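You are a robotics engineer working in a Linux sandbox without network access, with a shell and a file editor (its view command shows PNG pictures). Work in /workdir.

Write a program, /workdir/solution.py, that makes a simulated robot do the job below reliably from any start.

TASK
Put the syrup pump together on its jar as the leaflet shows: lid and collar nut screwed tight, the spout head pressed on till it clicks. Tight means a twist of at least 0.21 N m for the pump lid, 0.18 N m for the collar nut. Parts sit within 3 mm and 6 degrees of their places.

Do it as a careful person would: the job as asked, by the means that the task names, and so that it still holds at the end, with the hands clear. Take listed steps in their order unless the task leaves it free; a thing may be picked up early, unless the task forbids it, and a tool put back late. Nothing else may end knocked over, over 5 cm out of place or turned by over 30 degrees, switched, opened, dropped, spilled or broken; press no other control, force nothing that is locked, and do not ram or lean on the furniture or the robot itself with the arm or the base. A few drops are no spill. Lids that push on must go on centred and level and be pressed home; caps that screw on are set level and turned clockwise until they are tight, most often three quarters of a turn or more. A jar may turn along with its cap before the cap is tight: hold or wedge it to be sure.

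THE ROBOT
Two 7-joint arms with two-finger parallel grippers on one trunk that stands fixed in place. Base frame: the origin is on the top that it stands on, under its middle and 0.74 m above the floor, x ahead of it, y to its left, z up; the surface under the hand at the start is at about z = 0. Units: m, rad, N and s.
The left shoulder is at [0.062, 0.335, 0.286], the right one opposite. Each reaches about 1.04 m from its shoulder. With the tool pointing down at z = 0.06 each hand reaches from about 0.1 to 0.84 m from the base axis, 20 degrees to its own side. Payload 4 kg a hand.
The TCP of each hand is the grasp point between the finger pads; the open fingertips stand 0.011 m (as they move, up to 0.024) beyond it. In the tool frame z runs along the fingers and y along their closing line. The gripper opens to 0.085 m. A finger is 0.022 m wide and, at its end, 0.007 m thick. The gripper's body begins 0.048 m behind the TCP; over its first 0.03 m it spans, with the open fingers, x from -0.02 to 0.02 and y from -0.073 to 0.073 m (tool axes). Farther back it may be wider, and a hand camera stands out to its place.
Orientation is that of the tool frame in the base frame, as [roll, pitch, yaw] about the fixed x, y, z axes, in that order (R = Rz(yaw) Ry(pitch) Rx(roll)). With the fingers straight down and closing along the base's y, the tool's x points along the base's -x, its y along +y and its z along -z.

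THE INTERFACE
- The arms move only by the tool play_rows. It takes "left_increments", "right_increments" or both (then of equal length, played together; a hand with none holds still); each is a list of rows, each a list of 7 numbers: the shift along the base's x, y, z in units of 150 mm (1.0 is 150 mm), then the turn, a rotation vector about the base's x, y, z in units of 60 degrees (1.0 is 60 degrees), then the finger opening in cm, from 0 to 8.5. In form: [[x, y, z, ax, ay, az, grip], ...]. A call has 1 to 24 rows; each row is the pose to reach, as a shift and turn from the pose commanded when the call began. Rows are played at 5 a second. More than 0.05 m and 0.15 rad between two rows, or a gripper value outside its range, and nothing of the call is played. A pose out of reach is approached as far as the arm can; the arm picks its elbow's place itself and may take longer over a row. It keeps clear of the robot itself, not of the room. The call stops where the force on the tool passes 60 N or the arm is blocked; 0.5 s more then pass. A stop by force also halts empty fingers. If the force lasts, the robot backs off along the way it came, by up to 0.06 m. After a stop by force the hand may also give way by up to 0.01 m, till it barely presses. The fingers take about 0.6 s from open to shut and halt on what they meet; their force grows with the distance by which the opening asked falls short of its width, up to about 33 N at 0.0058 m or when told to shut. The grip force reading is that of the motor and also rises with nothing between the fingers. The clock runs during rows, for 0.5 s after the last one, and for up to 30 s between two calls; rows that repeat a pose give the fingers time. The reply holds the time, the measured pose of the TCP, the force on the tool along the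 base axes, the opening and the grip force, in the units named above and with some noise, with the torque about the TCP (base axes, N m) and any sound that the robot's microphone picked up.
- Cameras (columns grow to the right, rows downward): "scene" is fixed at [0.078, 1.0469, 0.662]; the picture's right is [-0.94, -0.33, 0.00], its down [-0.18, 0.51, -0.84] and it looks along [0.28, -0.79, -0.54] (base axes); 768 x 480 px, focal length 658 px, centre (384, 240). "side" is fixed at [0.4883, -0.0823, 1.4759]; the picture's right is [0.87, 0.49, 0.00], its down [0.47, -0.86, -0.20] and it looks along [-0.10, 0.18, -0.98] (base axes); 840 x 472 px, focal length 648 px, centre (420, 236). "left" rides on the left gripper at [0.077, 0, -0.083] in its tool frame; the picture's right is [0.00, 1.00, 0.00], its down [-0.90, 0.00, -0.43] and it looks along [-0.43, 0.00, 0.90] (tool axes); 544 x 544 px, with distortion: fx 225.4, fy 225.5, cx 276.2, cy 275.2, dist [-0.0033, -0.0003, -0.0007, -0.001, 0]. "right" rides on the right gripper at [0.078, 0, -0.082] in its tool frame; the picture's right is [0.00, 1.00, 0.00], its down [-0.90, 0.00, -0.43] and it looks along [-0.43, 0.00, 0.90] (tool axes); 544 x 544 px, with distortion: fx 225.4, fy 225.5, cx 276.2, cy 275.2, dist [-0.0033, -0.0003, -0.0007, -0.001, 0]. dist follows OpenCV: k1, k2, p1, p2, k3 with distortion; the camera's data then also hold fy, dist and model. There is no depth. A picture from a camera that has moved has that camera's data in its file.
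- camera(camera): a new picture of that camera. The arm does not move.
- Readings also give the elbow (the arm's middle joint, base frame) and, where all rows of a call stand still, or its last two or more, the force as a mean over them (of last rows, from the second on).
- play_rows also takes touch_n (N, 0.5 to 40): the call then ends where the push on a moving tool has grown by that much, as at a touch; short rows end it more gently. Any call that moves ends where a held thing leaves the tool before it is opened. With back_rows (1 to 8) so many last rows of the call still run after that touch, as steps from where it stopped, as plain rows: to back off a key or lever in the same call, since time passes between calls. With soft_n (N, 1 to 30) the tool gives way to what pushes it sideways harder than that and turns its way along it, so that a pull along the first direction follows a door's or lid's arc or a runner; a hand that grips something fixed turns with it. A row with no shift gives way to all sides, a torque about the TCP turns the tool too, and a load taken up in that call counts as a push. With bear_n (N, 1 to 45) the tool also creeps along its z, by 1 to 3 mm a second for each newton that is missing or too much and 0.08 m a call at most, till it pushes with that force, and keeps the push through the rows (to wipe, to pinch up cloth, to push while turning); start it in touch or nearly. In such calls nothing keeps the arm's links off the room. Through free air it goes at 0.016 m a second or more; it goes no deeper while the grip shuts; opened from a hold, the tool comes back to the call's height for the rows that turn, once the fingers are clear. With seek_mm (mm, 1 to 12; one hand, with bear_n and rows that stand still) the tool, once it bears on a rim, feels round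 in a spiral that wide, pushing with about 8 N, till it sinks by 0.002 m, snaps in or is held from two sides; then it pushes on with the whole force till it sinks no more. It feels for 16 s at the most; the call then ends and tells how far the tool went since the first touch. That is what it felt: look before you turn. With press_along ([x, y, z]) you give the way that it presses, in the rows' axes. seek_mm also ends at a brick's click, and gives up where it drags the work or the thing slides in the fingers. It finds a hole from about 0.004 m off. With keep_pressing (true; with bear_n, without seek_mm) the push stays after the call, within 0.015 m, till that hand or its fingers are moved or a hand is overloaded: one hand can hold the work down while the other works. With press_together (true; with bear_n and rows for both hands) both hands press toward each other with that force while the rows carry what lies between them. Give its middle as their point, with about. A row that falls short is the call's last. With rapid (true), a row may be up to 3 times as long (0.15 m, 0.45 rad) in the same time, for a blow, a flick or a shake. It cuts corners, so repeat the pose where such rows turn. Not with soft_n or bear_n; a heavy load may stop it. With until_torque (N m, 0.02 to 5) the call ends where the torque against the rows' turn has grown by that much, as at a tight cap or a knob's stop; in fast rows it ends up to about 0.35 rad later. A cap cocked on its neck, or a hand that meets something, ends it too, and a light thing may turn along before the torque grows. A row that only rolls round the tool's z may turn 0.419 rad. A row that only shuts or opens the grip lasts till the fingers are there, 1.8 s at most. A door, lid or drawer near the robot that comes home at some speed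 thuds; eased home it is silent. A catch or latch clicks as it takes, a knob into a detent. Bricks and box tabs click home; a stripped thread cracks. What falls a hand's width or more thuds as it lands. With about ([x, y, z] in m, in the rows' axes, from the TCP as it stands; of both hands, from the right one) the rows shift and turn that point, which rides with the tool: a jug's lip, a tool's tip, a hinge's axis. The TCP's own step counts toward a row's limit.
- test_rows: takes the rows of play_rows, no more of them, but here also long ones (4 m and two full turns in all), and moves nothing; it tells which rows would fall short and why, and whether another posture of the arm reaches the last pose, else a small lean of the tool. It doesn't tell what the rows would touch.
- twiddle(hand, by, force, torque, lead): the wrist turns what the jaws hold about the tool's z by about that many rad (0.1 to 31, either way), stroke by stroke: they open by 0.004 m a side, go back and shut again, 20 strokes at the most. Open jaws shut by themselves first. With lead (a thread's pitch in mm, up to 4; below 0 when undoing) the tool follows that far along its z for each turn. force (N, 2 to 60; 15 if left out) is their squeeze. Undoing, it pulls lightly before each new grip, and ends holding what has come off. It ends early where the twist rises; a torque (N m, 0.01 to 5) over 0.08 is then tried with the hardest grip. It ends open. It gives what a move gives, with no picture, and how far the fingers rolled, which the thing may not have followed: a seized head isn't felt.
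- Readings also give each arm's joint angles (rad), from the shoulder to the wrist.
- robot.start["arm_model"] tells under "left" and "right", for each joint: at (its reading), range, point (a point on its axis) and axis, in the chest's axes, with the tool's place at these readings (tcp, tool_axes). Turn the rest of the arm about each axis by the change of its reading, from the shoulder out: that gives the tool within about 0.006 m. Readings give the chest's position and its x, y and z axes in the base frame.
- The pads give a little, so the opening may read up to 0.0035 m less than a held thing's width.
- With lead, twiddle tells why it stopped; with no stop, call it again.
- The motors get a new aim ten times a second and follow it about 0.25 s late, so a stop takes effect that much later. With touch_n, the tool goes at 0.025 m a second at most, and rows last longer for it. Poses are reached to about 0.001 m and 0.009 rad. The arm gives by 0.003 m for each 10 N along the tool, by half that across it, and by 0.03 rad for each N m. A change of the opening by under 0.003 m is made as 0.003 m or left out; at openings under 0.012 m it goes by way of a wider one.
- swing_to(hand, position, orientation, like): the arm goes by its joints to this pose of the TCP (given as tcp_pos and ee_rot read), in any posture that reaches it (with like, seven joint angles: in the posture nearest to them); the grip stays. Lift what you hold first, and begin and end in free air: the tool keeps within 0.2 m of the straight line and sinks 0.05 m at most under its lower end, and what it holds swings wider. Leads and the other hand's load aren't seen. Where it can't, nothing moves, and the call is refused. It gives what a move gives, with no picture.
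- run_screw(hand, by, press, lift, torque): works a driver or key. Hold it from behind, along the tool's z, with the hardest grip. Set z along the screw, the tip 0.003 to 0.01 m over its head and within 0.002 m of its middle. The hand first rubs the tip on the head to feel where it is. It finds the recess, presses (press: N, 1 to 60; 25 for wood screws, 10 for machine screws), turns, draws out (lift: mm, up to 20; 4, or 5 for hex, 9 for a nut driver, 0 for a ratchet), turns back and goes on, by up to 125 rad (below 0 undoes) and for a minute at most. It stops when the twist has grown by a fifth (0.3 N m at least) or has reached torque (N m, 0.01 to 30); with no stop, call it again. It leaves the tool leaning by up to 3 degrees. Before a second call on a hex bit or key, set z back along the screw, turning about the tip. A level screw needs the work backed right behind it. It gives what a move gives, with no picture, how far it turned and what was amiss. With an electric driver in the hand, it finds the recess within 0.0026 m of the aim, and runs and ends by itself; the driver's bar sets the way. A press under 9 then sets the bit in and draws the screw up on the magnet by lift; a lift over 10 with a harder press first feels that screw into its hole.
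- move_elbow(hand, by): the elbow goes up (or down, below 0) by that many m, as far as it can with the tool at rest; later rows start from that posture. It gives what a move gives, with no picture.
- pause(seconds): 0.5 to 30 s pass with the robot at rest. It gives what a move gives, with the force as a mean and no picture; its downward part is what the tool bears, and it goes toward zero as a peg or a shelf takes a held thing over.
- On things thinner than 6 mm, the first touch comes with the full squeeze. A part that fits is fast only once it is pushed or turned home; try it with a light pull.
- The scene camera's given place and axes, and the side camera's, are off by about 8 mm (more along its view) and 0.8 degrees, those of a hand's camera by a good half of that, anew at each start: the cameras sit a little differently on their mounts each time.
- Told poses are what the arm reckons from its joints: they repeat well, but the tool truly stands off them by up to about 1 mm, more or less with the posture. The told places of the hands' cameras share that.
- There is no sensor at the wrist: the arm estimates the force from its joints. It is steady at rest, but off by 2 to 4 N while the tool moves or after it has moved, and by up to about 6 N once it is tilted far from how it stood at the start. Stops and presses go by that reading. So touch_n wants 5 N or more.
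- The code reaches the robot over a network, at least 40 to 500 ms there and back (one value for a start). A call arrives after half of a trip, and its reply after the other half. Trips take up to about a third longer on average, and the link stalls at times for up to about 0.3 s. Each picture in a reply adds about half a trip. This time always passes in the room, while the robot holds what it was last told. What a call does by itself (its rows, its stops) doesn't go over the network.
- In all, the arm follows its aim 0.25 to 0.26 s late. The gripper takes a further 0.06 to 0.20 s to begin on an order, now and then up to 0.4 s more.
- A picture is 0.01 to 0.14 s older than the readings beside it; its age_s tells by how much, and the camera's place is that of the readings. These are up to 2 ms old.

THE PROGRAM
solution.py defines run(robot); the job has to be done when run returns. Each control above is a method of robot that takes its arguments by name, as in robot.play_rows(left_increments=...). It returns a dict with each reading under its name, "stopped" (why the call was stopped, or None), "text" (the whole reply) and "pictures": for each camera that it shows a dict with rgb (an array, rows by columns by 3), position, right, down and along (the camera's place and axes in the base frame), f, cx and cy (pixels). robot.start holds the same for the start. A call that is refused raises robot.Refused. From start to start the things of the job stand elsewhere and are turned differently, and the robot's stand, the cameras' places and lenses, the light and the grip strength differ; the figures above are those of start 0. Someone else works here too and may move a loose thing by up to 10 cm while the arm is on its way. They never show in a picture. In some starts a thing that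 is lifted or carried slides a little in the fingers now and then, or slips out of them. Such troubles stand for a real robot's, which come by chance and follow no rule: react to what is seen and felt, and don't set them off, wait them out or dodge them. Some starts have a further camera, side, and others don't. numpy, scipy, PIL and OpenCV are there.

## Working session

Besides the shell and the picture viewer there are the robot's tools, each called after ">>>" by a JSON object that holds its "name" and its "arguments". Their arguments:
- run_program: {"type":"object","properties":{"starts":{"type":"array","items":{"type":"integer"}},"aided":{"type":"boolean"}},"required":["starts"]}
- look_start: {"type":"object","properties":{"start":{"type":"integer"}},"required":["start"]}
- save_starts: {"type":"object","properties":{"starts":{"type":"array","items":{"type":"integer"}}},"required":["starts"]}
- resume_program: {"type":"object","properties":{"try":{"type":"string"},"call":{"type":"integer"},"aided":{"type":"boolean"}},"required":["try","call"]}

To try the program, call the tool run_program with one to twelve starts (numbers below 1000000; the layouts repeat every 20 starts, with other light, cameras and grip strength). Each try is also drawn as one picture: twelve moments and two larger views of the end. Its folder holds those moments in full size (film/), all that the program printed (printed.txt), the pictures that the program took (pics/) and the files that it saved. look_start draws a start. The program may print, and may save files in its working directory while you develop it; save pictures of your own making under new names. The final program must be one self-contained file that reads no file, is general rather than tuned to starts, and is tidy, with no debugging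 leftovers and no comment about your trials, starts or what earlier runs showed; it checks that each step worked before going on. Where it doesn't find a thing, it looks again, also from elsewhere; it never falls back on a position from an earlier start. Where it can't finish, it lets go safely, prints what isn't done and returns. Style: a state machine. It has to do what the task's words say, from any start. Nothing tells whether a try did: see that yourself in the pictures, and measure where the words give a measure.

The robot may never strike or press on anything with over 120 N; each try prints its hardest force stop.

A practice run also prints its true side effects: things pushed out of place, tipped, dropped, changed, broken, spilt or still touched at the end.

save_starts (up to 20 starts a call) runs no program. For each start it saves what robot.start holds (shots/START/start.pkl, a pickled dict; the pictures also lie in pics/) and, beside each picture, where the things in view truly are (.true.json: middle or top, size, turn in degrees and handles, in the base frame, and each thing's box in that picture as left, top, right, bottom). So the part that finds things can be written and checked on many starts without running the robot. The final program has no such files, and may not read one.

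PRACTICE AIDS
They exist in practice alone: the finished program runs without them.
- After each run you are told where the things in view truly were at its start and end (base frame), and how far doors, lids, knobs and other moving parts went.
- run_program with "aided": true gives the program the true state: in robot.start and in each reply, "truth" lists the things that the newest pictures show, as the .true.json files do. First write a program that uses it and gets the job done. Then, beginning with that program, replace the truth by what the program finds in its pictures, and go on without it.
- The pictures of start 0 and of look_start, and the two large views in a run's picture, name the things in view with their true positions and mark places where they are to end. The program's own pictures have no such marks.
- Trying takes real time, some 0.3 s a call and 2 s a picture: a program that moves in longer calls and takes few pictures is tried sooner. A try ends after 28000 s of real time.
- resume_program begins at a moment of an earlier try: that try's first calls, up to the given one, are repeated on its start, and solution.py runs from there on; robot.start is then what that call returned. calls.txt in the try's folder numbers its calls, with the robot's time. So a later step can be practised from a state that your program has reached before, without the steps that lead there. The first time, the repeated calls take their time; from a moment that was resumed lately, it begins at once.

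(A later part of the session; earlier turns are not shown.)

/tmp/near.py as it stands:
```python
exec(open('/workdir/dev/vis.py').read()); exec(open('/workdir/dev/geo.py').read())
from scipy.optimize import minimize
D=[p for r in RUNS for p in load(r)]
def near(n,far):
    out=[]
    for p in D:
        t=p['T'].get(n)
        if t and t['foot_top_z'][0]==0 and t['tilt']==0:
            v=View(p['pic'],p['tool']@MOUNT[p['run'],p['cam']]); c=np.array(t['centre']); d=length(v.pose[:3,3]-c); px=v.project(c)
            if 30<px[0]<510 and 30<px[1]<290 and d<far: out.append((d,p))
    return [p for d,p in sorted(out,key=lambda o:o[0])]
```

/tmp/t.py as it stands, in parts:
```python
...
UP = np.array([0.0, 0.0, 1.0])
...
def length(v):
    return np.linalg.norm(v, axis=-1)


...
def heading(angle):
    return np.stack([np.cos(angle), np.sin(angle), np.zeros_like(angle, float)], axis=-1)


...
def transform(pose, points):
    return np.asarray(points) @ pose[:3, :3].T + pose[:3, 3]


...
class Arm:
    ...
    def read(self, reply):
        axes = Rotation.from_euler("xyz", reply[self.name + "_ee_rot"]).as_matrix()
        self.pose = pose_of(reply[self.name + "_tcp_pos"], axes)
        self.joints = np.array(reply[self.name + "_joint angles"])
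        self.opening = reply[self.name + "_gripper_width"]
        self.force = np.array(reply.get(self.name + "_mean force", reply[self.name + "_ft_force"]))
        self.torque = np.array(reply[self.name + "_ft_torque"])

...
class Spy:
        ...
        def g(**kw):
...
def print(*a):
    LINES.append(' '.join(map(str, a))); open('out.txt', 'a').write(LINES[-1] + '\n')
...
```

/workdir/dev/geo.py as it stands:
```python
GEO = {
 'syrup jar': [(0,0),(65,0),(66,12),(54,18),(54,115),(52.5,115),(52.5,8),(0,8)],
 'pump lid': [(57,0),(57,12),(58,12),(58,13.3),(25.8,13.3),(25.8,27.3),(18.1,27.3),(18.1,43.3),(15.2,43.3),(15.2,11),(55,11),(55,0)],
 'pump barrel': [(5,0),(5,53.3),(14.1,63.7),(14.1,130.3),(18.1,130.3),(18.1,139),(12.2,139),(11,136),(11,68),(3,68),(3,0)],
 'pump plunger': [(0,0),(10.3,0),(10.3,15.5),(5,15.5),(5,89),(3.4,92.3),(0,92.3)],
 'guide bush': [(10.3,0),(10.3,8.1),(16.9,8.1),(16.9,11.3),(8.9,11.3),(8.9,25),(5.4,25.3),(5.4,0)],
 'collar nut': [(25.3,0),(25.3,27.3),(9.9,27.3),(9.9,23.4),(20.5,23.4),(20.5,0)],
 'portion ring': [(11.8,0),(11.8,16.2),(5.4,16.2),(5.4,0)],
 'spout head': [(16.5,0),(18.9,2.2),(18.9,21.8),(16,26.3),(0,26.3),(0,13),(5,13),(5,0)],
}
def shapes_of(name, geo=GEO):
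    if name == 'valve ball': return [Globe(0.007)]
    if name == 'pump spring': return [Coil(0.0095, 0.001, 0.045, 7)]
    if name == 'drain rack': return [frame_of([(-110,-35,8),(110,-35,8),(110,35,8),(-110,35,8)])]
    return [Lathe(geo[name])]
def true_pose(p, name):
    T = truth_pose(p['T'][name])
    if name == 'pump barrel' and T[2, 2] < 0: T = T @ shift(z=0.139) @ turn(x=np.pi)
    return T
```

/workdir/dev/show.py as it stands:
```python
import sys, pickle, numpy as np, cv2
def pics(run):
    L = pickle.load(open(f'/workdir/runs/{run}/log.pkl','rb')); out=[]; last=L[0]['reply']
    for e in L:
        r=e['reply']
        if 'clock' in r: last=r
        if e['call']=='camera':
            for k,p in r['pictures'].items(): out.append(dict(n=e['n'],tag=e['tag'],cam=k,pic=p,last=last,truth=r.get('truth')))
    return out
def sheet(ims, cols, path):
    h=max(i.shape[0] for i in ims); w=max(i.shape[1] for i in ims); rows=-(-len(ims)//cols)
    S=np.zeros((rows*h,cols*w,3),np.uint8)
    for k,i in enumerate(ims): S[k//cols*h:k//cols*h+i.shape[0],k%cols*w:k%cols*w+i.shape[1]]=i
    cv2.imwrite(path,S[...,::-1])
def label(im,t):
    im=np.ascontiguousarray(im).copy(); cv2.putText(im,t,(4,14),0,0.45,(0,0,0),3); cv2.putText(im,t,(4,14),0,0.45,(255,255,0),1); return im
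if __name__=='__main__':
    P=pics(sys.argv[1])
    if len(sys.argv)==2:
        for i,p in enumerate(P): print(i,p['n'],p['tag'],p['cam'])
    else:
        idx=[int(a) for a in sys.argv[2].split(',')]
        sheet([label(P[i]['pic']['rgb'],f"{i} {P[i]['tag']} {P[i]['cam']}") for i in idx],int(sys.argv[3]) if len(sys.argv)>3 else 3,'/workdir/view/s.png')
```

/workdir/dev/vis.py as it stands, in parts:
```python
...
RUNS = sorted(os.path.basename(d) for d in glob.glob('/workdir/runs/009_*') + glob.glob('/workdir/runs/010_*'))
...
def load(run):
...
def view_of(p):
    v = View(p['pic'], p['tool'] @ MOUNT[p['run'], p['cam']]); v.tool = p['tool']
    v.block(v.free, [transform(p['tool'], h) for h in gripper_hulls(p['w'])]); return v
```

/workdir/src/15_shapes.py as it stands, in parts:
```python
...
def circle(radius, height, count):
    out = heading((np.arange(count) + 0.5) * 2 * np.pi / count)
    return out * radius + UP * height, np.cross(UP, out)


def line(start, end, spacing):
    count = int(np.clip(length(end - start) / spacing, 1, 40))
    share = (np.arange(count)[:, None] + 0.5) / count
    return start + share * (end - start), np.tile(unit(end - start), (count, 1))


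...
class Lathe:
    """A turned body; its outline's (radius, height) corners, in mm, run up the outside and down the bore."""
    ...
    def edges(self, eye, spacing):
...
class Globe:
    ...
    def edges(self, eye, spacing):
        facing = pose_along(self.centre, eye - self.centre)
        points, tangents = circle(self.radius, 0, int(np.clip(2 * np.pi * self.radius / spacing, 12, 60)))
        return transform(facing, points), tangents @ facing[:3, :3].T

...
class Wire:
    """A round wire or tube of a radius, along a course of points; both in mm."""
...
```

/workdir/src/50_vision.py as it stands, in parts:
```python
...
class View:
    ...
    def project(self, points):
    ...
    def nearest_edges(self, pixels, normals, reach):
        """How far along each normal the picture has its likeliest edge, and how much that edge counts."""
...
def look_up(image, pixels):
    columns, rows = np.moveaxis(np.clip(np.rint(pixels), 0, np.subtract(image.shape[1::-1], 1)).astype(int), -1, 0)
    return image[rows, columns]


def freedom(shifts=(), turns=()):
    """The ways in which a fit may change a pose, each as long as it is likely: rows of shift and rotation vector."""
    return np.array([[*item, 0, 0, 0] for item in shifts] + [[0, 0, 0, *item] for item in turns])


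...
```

View /workdir/view/s.png

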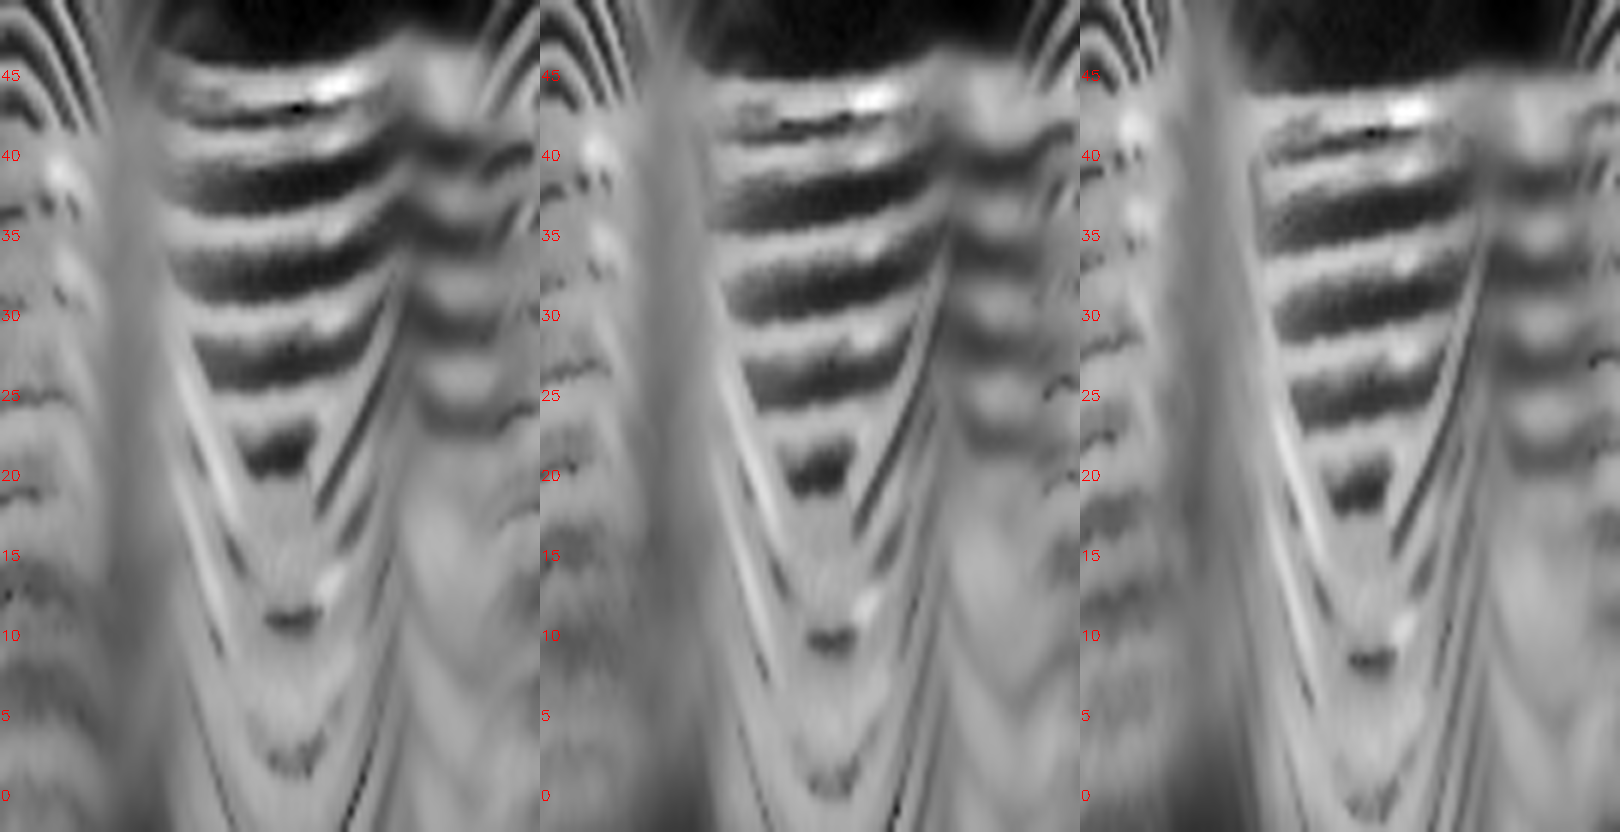

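```bash
cd /workdir && python3 - <<'E'
s=open('/workdir/dev/geo.py').read()
s=s.replace("return [Coil(0.0095, 0.001, 0.045, 7)]","return [coil()]\n    if name == 'spout head': return [Lathe(geo[name]), Wire([(19,0,17.2),(71,0,16.8),(78.6,0,8)],4.9)]")
s+='''def coil(R=9.2, r=0.9, z0=1.0, z1=2.4):
    t = np.linspace(0, 9, 217); return Wire(heading(2*np.pi*t)*R + UP*np.interp(t, [0,1,8,9], [z0,z1,45-z1,45-z0])[:,None], r)
'''
open('/workdir/dev/geo.py','w').write(s)
E
cat > /tmp/a.py <<'E'
exec(open('/tmp/near.py').read())
from scipy.optimize import minimize
PS=near('pump spring',0.25); V=[view_of(p) for p in PS]; T=[fit([coil()],true_pose(p,'pump spring'),[v],freedom(np.eye(3)[:2]*0.0004),reaches=(1,1))[0] for p,v in zip(PS,V)]
def err(S,V,T,reach=1):
    e=[]
    for v,t in zip(V,T):
        P,px,nm=v.edges(S,t)
        if len(P): o,w=v.nearest_edges(px,nm,reach); e.append(np.mean(w*np.exp(-(o/0.6)**2)))
    return -np.mean(e)
x=np.array([9.2,0.9,1,2.4]); print(err([coil()],V,T))
r=minimize(lambda x:err([coil(*x)],V,T),x,method='Nelder-Mead',options=dict(maxfev=80,initial_simplex=np.vstack([x,x+np.diag([-.3,.2,.3,.3])]))); print(r.x,r.fun)
names=['table','syrup jar','pump lid','pump barrel','valve ball','pump spring','pump plunger','guide bush','collar nut','portion ring','spout head','drain rack']; F={n:[] for n in names}
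G=np.stack(np.meshgrid(np.arange(0.05,0.6,0.02),np.arange(-0.36,0.4,0.02),[0]),-1).reshape(-1,3)
for p in D:
    if not p['tag'].startswith(('survey','hover')): continue
    v=view_of(p); L=np.log(v.tones+8); px=v.project(G); px=px[look_up(v.free,px)>0]
    if len(px)<60: continue
    L=L-np.median(look_up(L,px),0); F['table'].append(look_up(L,px[::3]))
    for n in names[1:]:
        if n in p['T'] and p['T'][n]['foot_top_z'][0]<0.01:
            q=v.project(transform(true_pose(p,n),shapes_of(n)[0].skin)); F[n].append(look_up(L,q[look_up(v.free,q)>0]))
ims=[]
for n in names:
    f=np.vstack(F[n]); u=f[:,2]-f[:,0]; g=f[:,1]-(f[:,0]+f[:,2])/2; l=f.mean(1); im=np.full((400,400,3),255,np.uint8)
    for k in range(-2,3): cv2.line(im,(200+k*100,0),(200+k*100,400),(200,200,200)); cv2.line(im,(0,200+k*100),(400,200+k*100),(200,200,200))
    for i in np.random.permutation(len(f))[:3000]: c=int(np.clip(150+l[i]*110,0,255)); cv2.circle(im,(int(200+u[i]*100),int(200-g[i]*200)),1,(c,0,255-c),-1)
    ims.append(label(im,n)); print(n,len(f),'u',np.percentile(u,[2,20,50,80,98]),'g',np.percentile(g,[2,20,50,80,98]),'l',np.percentile(l,[2,20,50,80,98]))
sheet(ims,4,'view/s.png')
E
rm view/s.png; python3 /tmp/a.py
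```

```text
-0.2715174157331778
[9.2  0.9  1.3  2.41] -0.2732898725675897
table 33361 u [-0.11 -0.04  0.01  0.11  0.59] g [-0.07 -0.02 -0.    0.01  0.38] l [-0.78 -0.14 -0.    0.09  0.3 ]
syrup jar 5598 u [-0.17  0.02  0.24  0.39  0.48] g [-0.15 -0.06 -0.05 -0.02  0.01] l [-1.23 -0.49 -0.24 -0.06  0.38]
pump lid 4280 u [0.02 0.33 0.4  0.46 0.56] g [-0.09 -0.07 -0.06 -0.04 -0.02] l [-1.31 -0.52 -0.05  0.24  0.52]
pump barrel 5211 u [-0.03  0.23  0.36  0.42  0.49] g [-0.07 -0.05 -0.04 -0.02  0.01] l [-0.69 -0.08  0.24  0.39  0.51]
valve ball 528 u [-0.02  0.15  0.3   0.4   0.47] g [-0.08 -0.06 -0.05 -0.03  0.01] l [-0.62 -0.22 -0.03  0.15  0.39]
pump spring 3693 u [0.07 0.2  0.29 0.37 0.48] g [-0.08 -0.06 -0.05 -0.04 -0.01] l [-0.62 -0.28 -0.11  0.07  0.32]
pump plunger 5673 u [0.03 0.2  0.36 0.48 0.65] g [-0.06  0.01  0.12  0.25  0.56] l [-1.31 -0.9  -0.5  -0.25  0.19]
guide bush 5996 u [0.34 0.95 1.23 1.41 1.74] g [-0.18 -0.14 -0.11 -0.09 -0.05] l [-1.51 -0.76 -0.47 -0.3  -0.06]
collar nut 5353 u [-0.11  0.09  0.33  0.41  0.56] g [-0.1  -0.07 -0.06 -0.03  0.01] l [-1.67 -1.13 -0.86 -0.66 -0.12]
portion ring 6768 u [-1.63 -0.98 -0.61 -0.34 -0.02] g [0.02 0.18 0.3  0.43 0.66] l [-1.41 -0.58 -0.17 -0.01  0.13]
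spout head 4414 u [-0.96 -0.79 -0.61 -0.33  0.39] g [-0.58 -0.52 -0.43 -0.23 -0.07] l [-1.1  -0.76 -0.53 -0.28  0.26]
drain rack 3471 u [0.29 0.52 0.57 0.62 0.68] g [0.03 0.31 0.37 0.42 0.48] l [-0.99 -0.54 -0.36 -0.25 -0.1 ]
```

View /workdir/view/s.png

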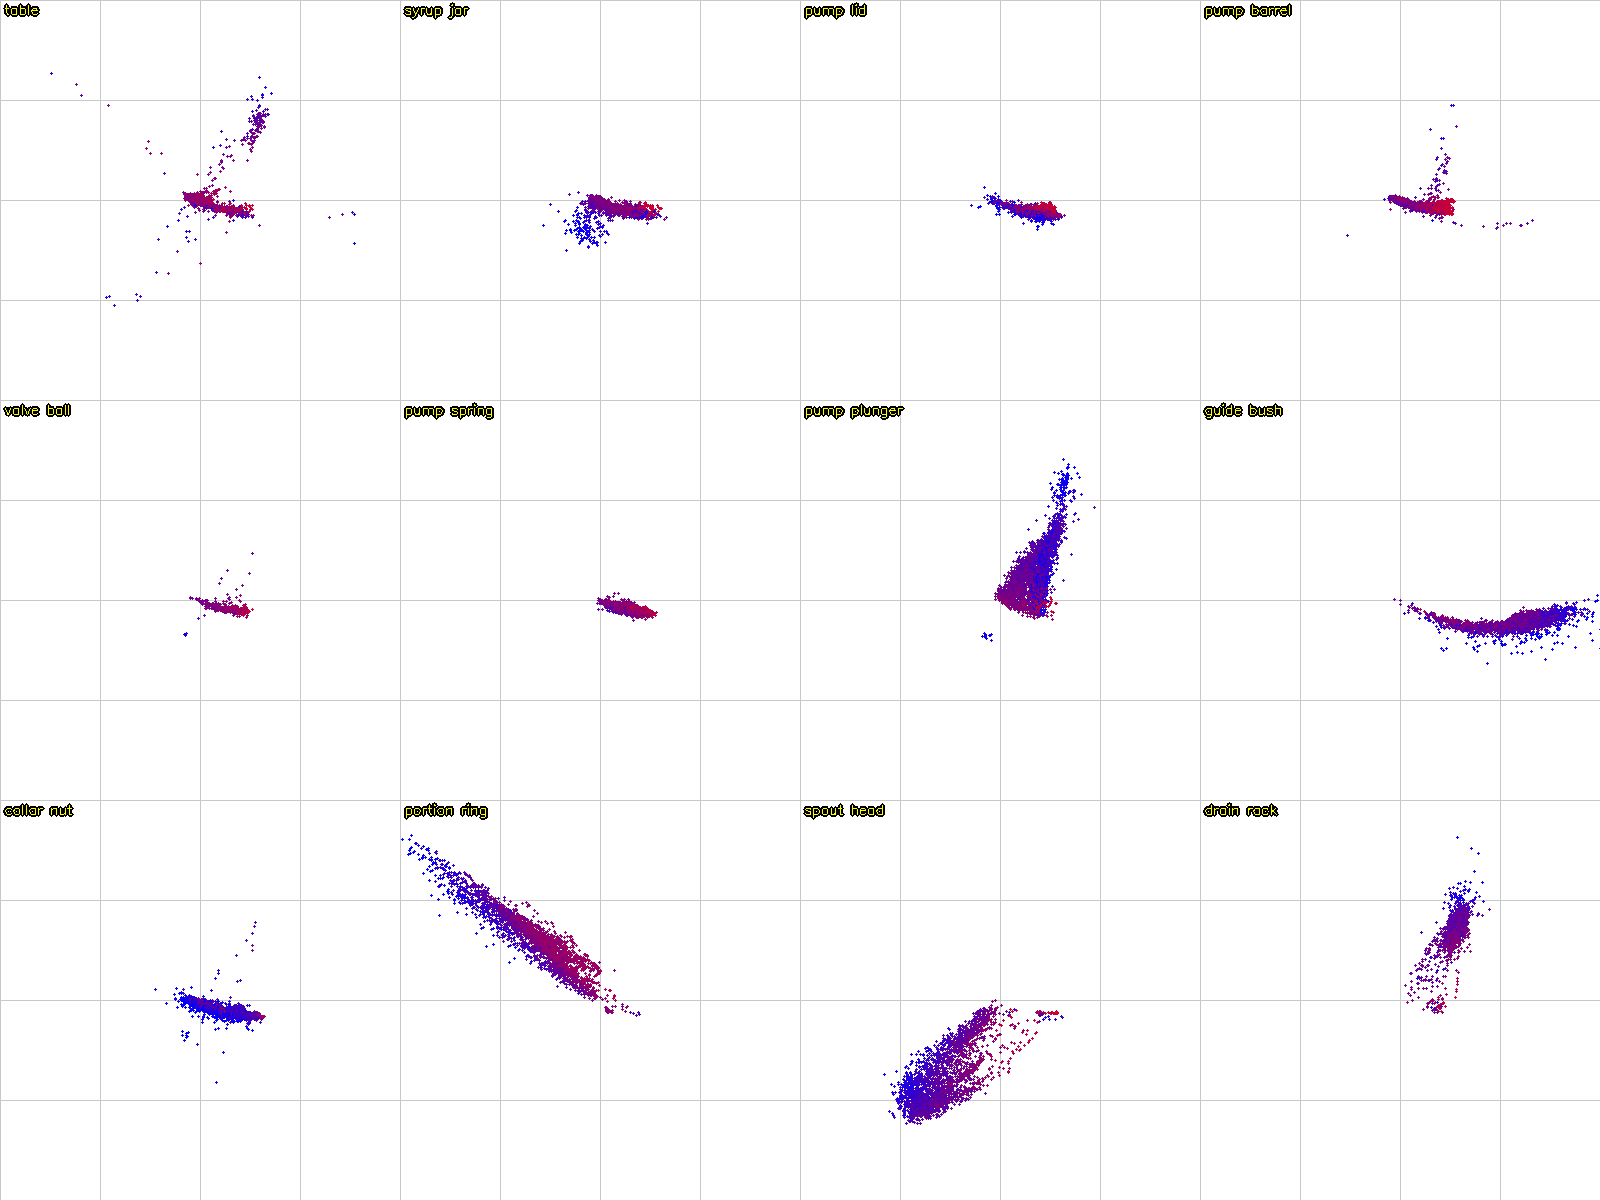

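```bash
cd /workdir
cat > /tmp/a.py <<'E'
exec(open('/workdir/dev/vis.py').read())
G=np.stack(np.meshgrid(np.arange(0.05,0.6,0.02),np.arange(-0.36,0.4,0.02),[0]),-1).reshape(-1,3)
for r in RUNS:
    L=pickle.load(open(f'runs/{r}/log.pkl','rb')); seen={}
    for e in L:
        for t in e['reply'].get('truth',[]):
            n=t['name']; c=np.array(t['centre'])
            if n in seen and length(c-seen[n][0])>0.006 and c[2]<0.06 and abs(c[2]-seen[n][0][2])<0.004: print(r,'#',e['n'],e['tag'],'|',n,'moved',round(length(c-seen[n][0]),3),'yaw',seen[n][1],'->',t['yaw'],'tilt',t['tilt'])
            seen[n]=c,t['yaw']
    for cam in ('left','right'):
        F=[]
        for p in load(r):
            if p['cam']!=cam: continue
            v=view_of(p); px=v.project(G); px=px[look_up(v.free,px)>0]
            if len(px)>150: f=np.median(look_up(np.log(v.tones+8),px),0); F.append([f[2]-f[0],f[1]-(f[0]+f[2])/2,f.mean()])
        if r[-1] in '0169': print('   ',r,cam,np.median(F,0),np.percentile(F,5,axis=0)-np.median(F,0),np.percentile(F,95,axis=0)-np.median(F,0))
E
python3 /tmp/a.py
```

```text
    009_start20 left [-0.6   0.03  5.08] [-0.02 -0.   -0.09] [0.02 0.01 0.06]
    009_start20 right [-0.51  0.04  5.08] [-0.01 -0.01 -0.11] [0.03 0.01 0.05]
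    009_start39 left [-0.4   0.03  5.09] [-0.05 -0.   -0.04] [0.01 0.01 0.06]
    009_start39 right [-0.49  0.04  5.03] [-0.06 -0.01 -0.07] [0.03 0.02 0.07]
010_start41 # 15 survey3 | pump lid moved 0.059 yaw -53.0 -> -52.0 tilt 0
010_start41 # 17 hover pump lid | pump lid moved 0.019 yaw -52.0 -> -52.0 tilt 0
    010_start41 left [-0.52  0.04  5.14] [-0.04 -0.01 -0.25] [0.03 0.02 0.12]
    010_start41 right [-0.52  0.04  5.13] [-0.02 -0.   -0.04] [0.01 0.01 0.04]
010_start43 # 108 hover guide bush | guide bush moved 0.065 yaw 81.0 -> 79.0 tilt 0
010_start43 # 109 hover guide bush | guide bush moved 0.015 yaw 79.0 -> 79.0 tilt 0
010_start43 # 193 hover spout head | spout head moved 0.007 yaw -74.0 -> -65.0 tilt 1
010_start44 # 25 look pump lid | spout head moved 0.131 yaw -138.0 -> -36.0 tilt 0
010_start47 # 51 after pump barrel | pump barrel moved 0.008 yaw -150.0 -> -29.0 tilt 87
010_start47 # 98 down pump plunger | valve ball moved 0.02 yaw 91.0 -> -47.0 tilt 139
010_start47 # 99 down pump plunger | valve ball moved 0.015 yaw -47.0 -> 8.0 tilt 93
010_start49 # 16 survey3 | pump lid moved 0.059 yaw -22.0 -> -22.0 tilt 0
010_start49 # 18 hover pump lid | pump lid moved 0.033 yaw -22.0 -> -22.0 tilt 0
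    010_start49 left [-0.45  0.04  4.99] [-0.02 -0.01 -0.09] [0.03 0.02 0.07]
    010_start49 right [-0.49  0.03  5.07] [-0.03 -0.   -0.09] [0.07 0.02 0.07]
    010_start50 left [-0.42  0.05  4.87] [-0.06 -0.01 -0.07] [0.09 0.01 0.04]
    010_start50 right [-0.48  0.06  4.83] [-0.01 -0.01 -0.02] [0.04 0.   0.07]
    010_start51 left [-0.47  0.03  5.17] [-0.02 -0.   -0.05] [0.03 0.01 0.06]
    010_start51 right [-0.4   0.04  5.29] [-0.03 -0.01 -0.06] [0.07 0.01 0.09]
    010_start56 left [-0.45  0.05  5.14] [-0.05 -0.   -0.14] [0.01 0.01 0.04]
    010_start56 right [-0.49  0.05  5.06] [-0.02 -0.02 -0.1 ] [0.09 0.01 0.08]
```

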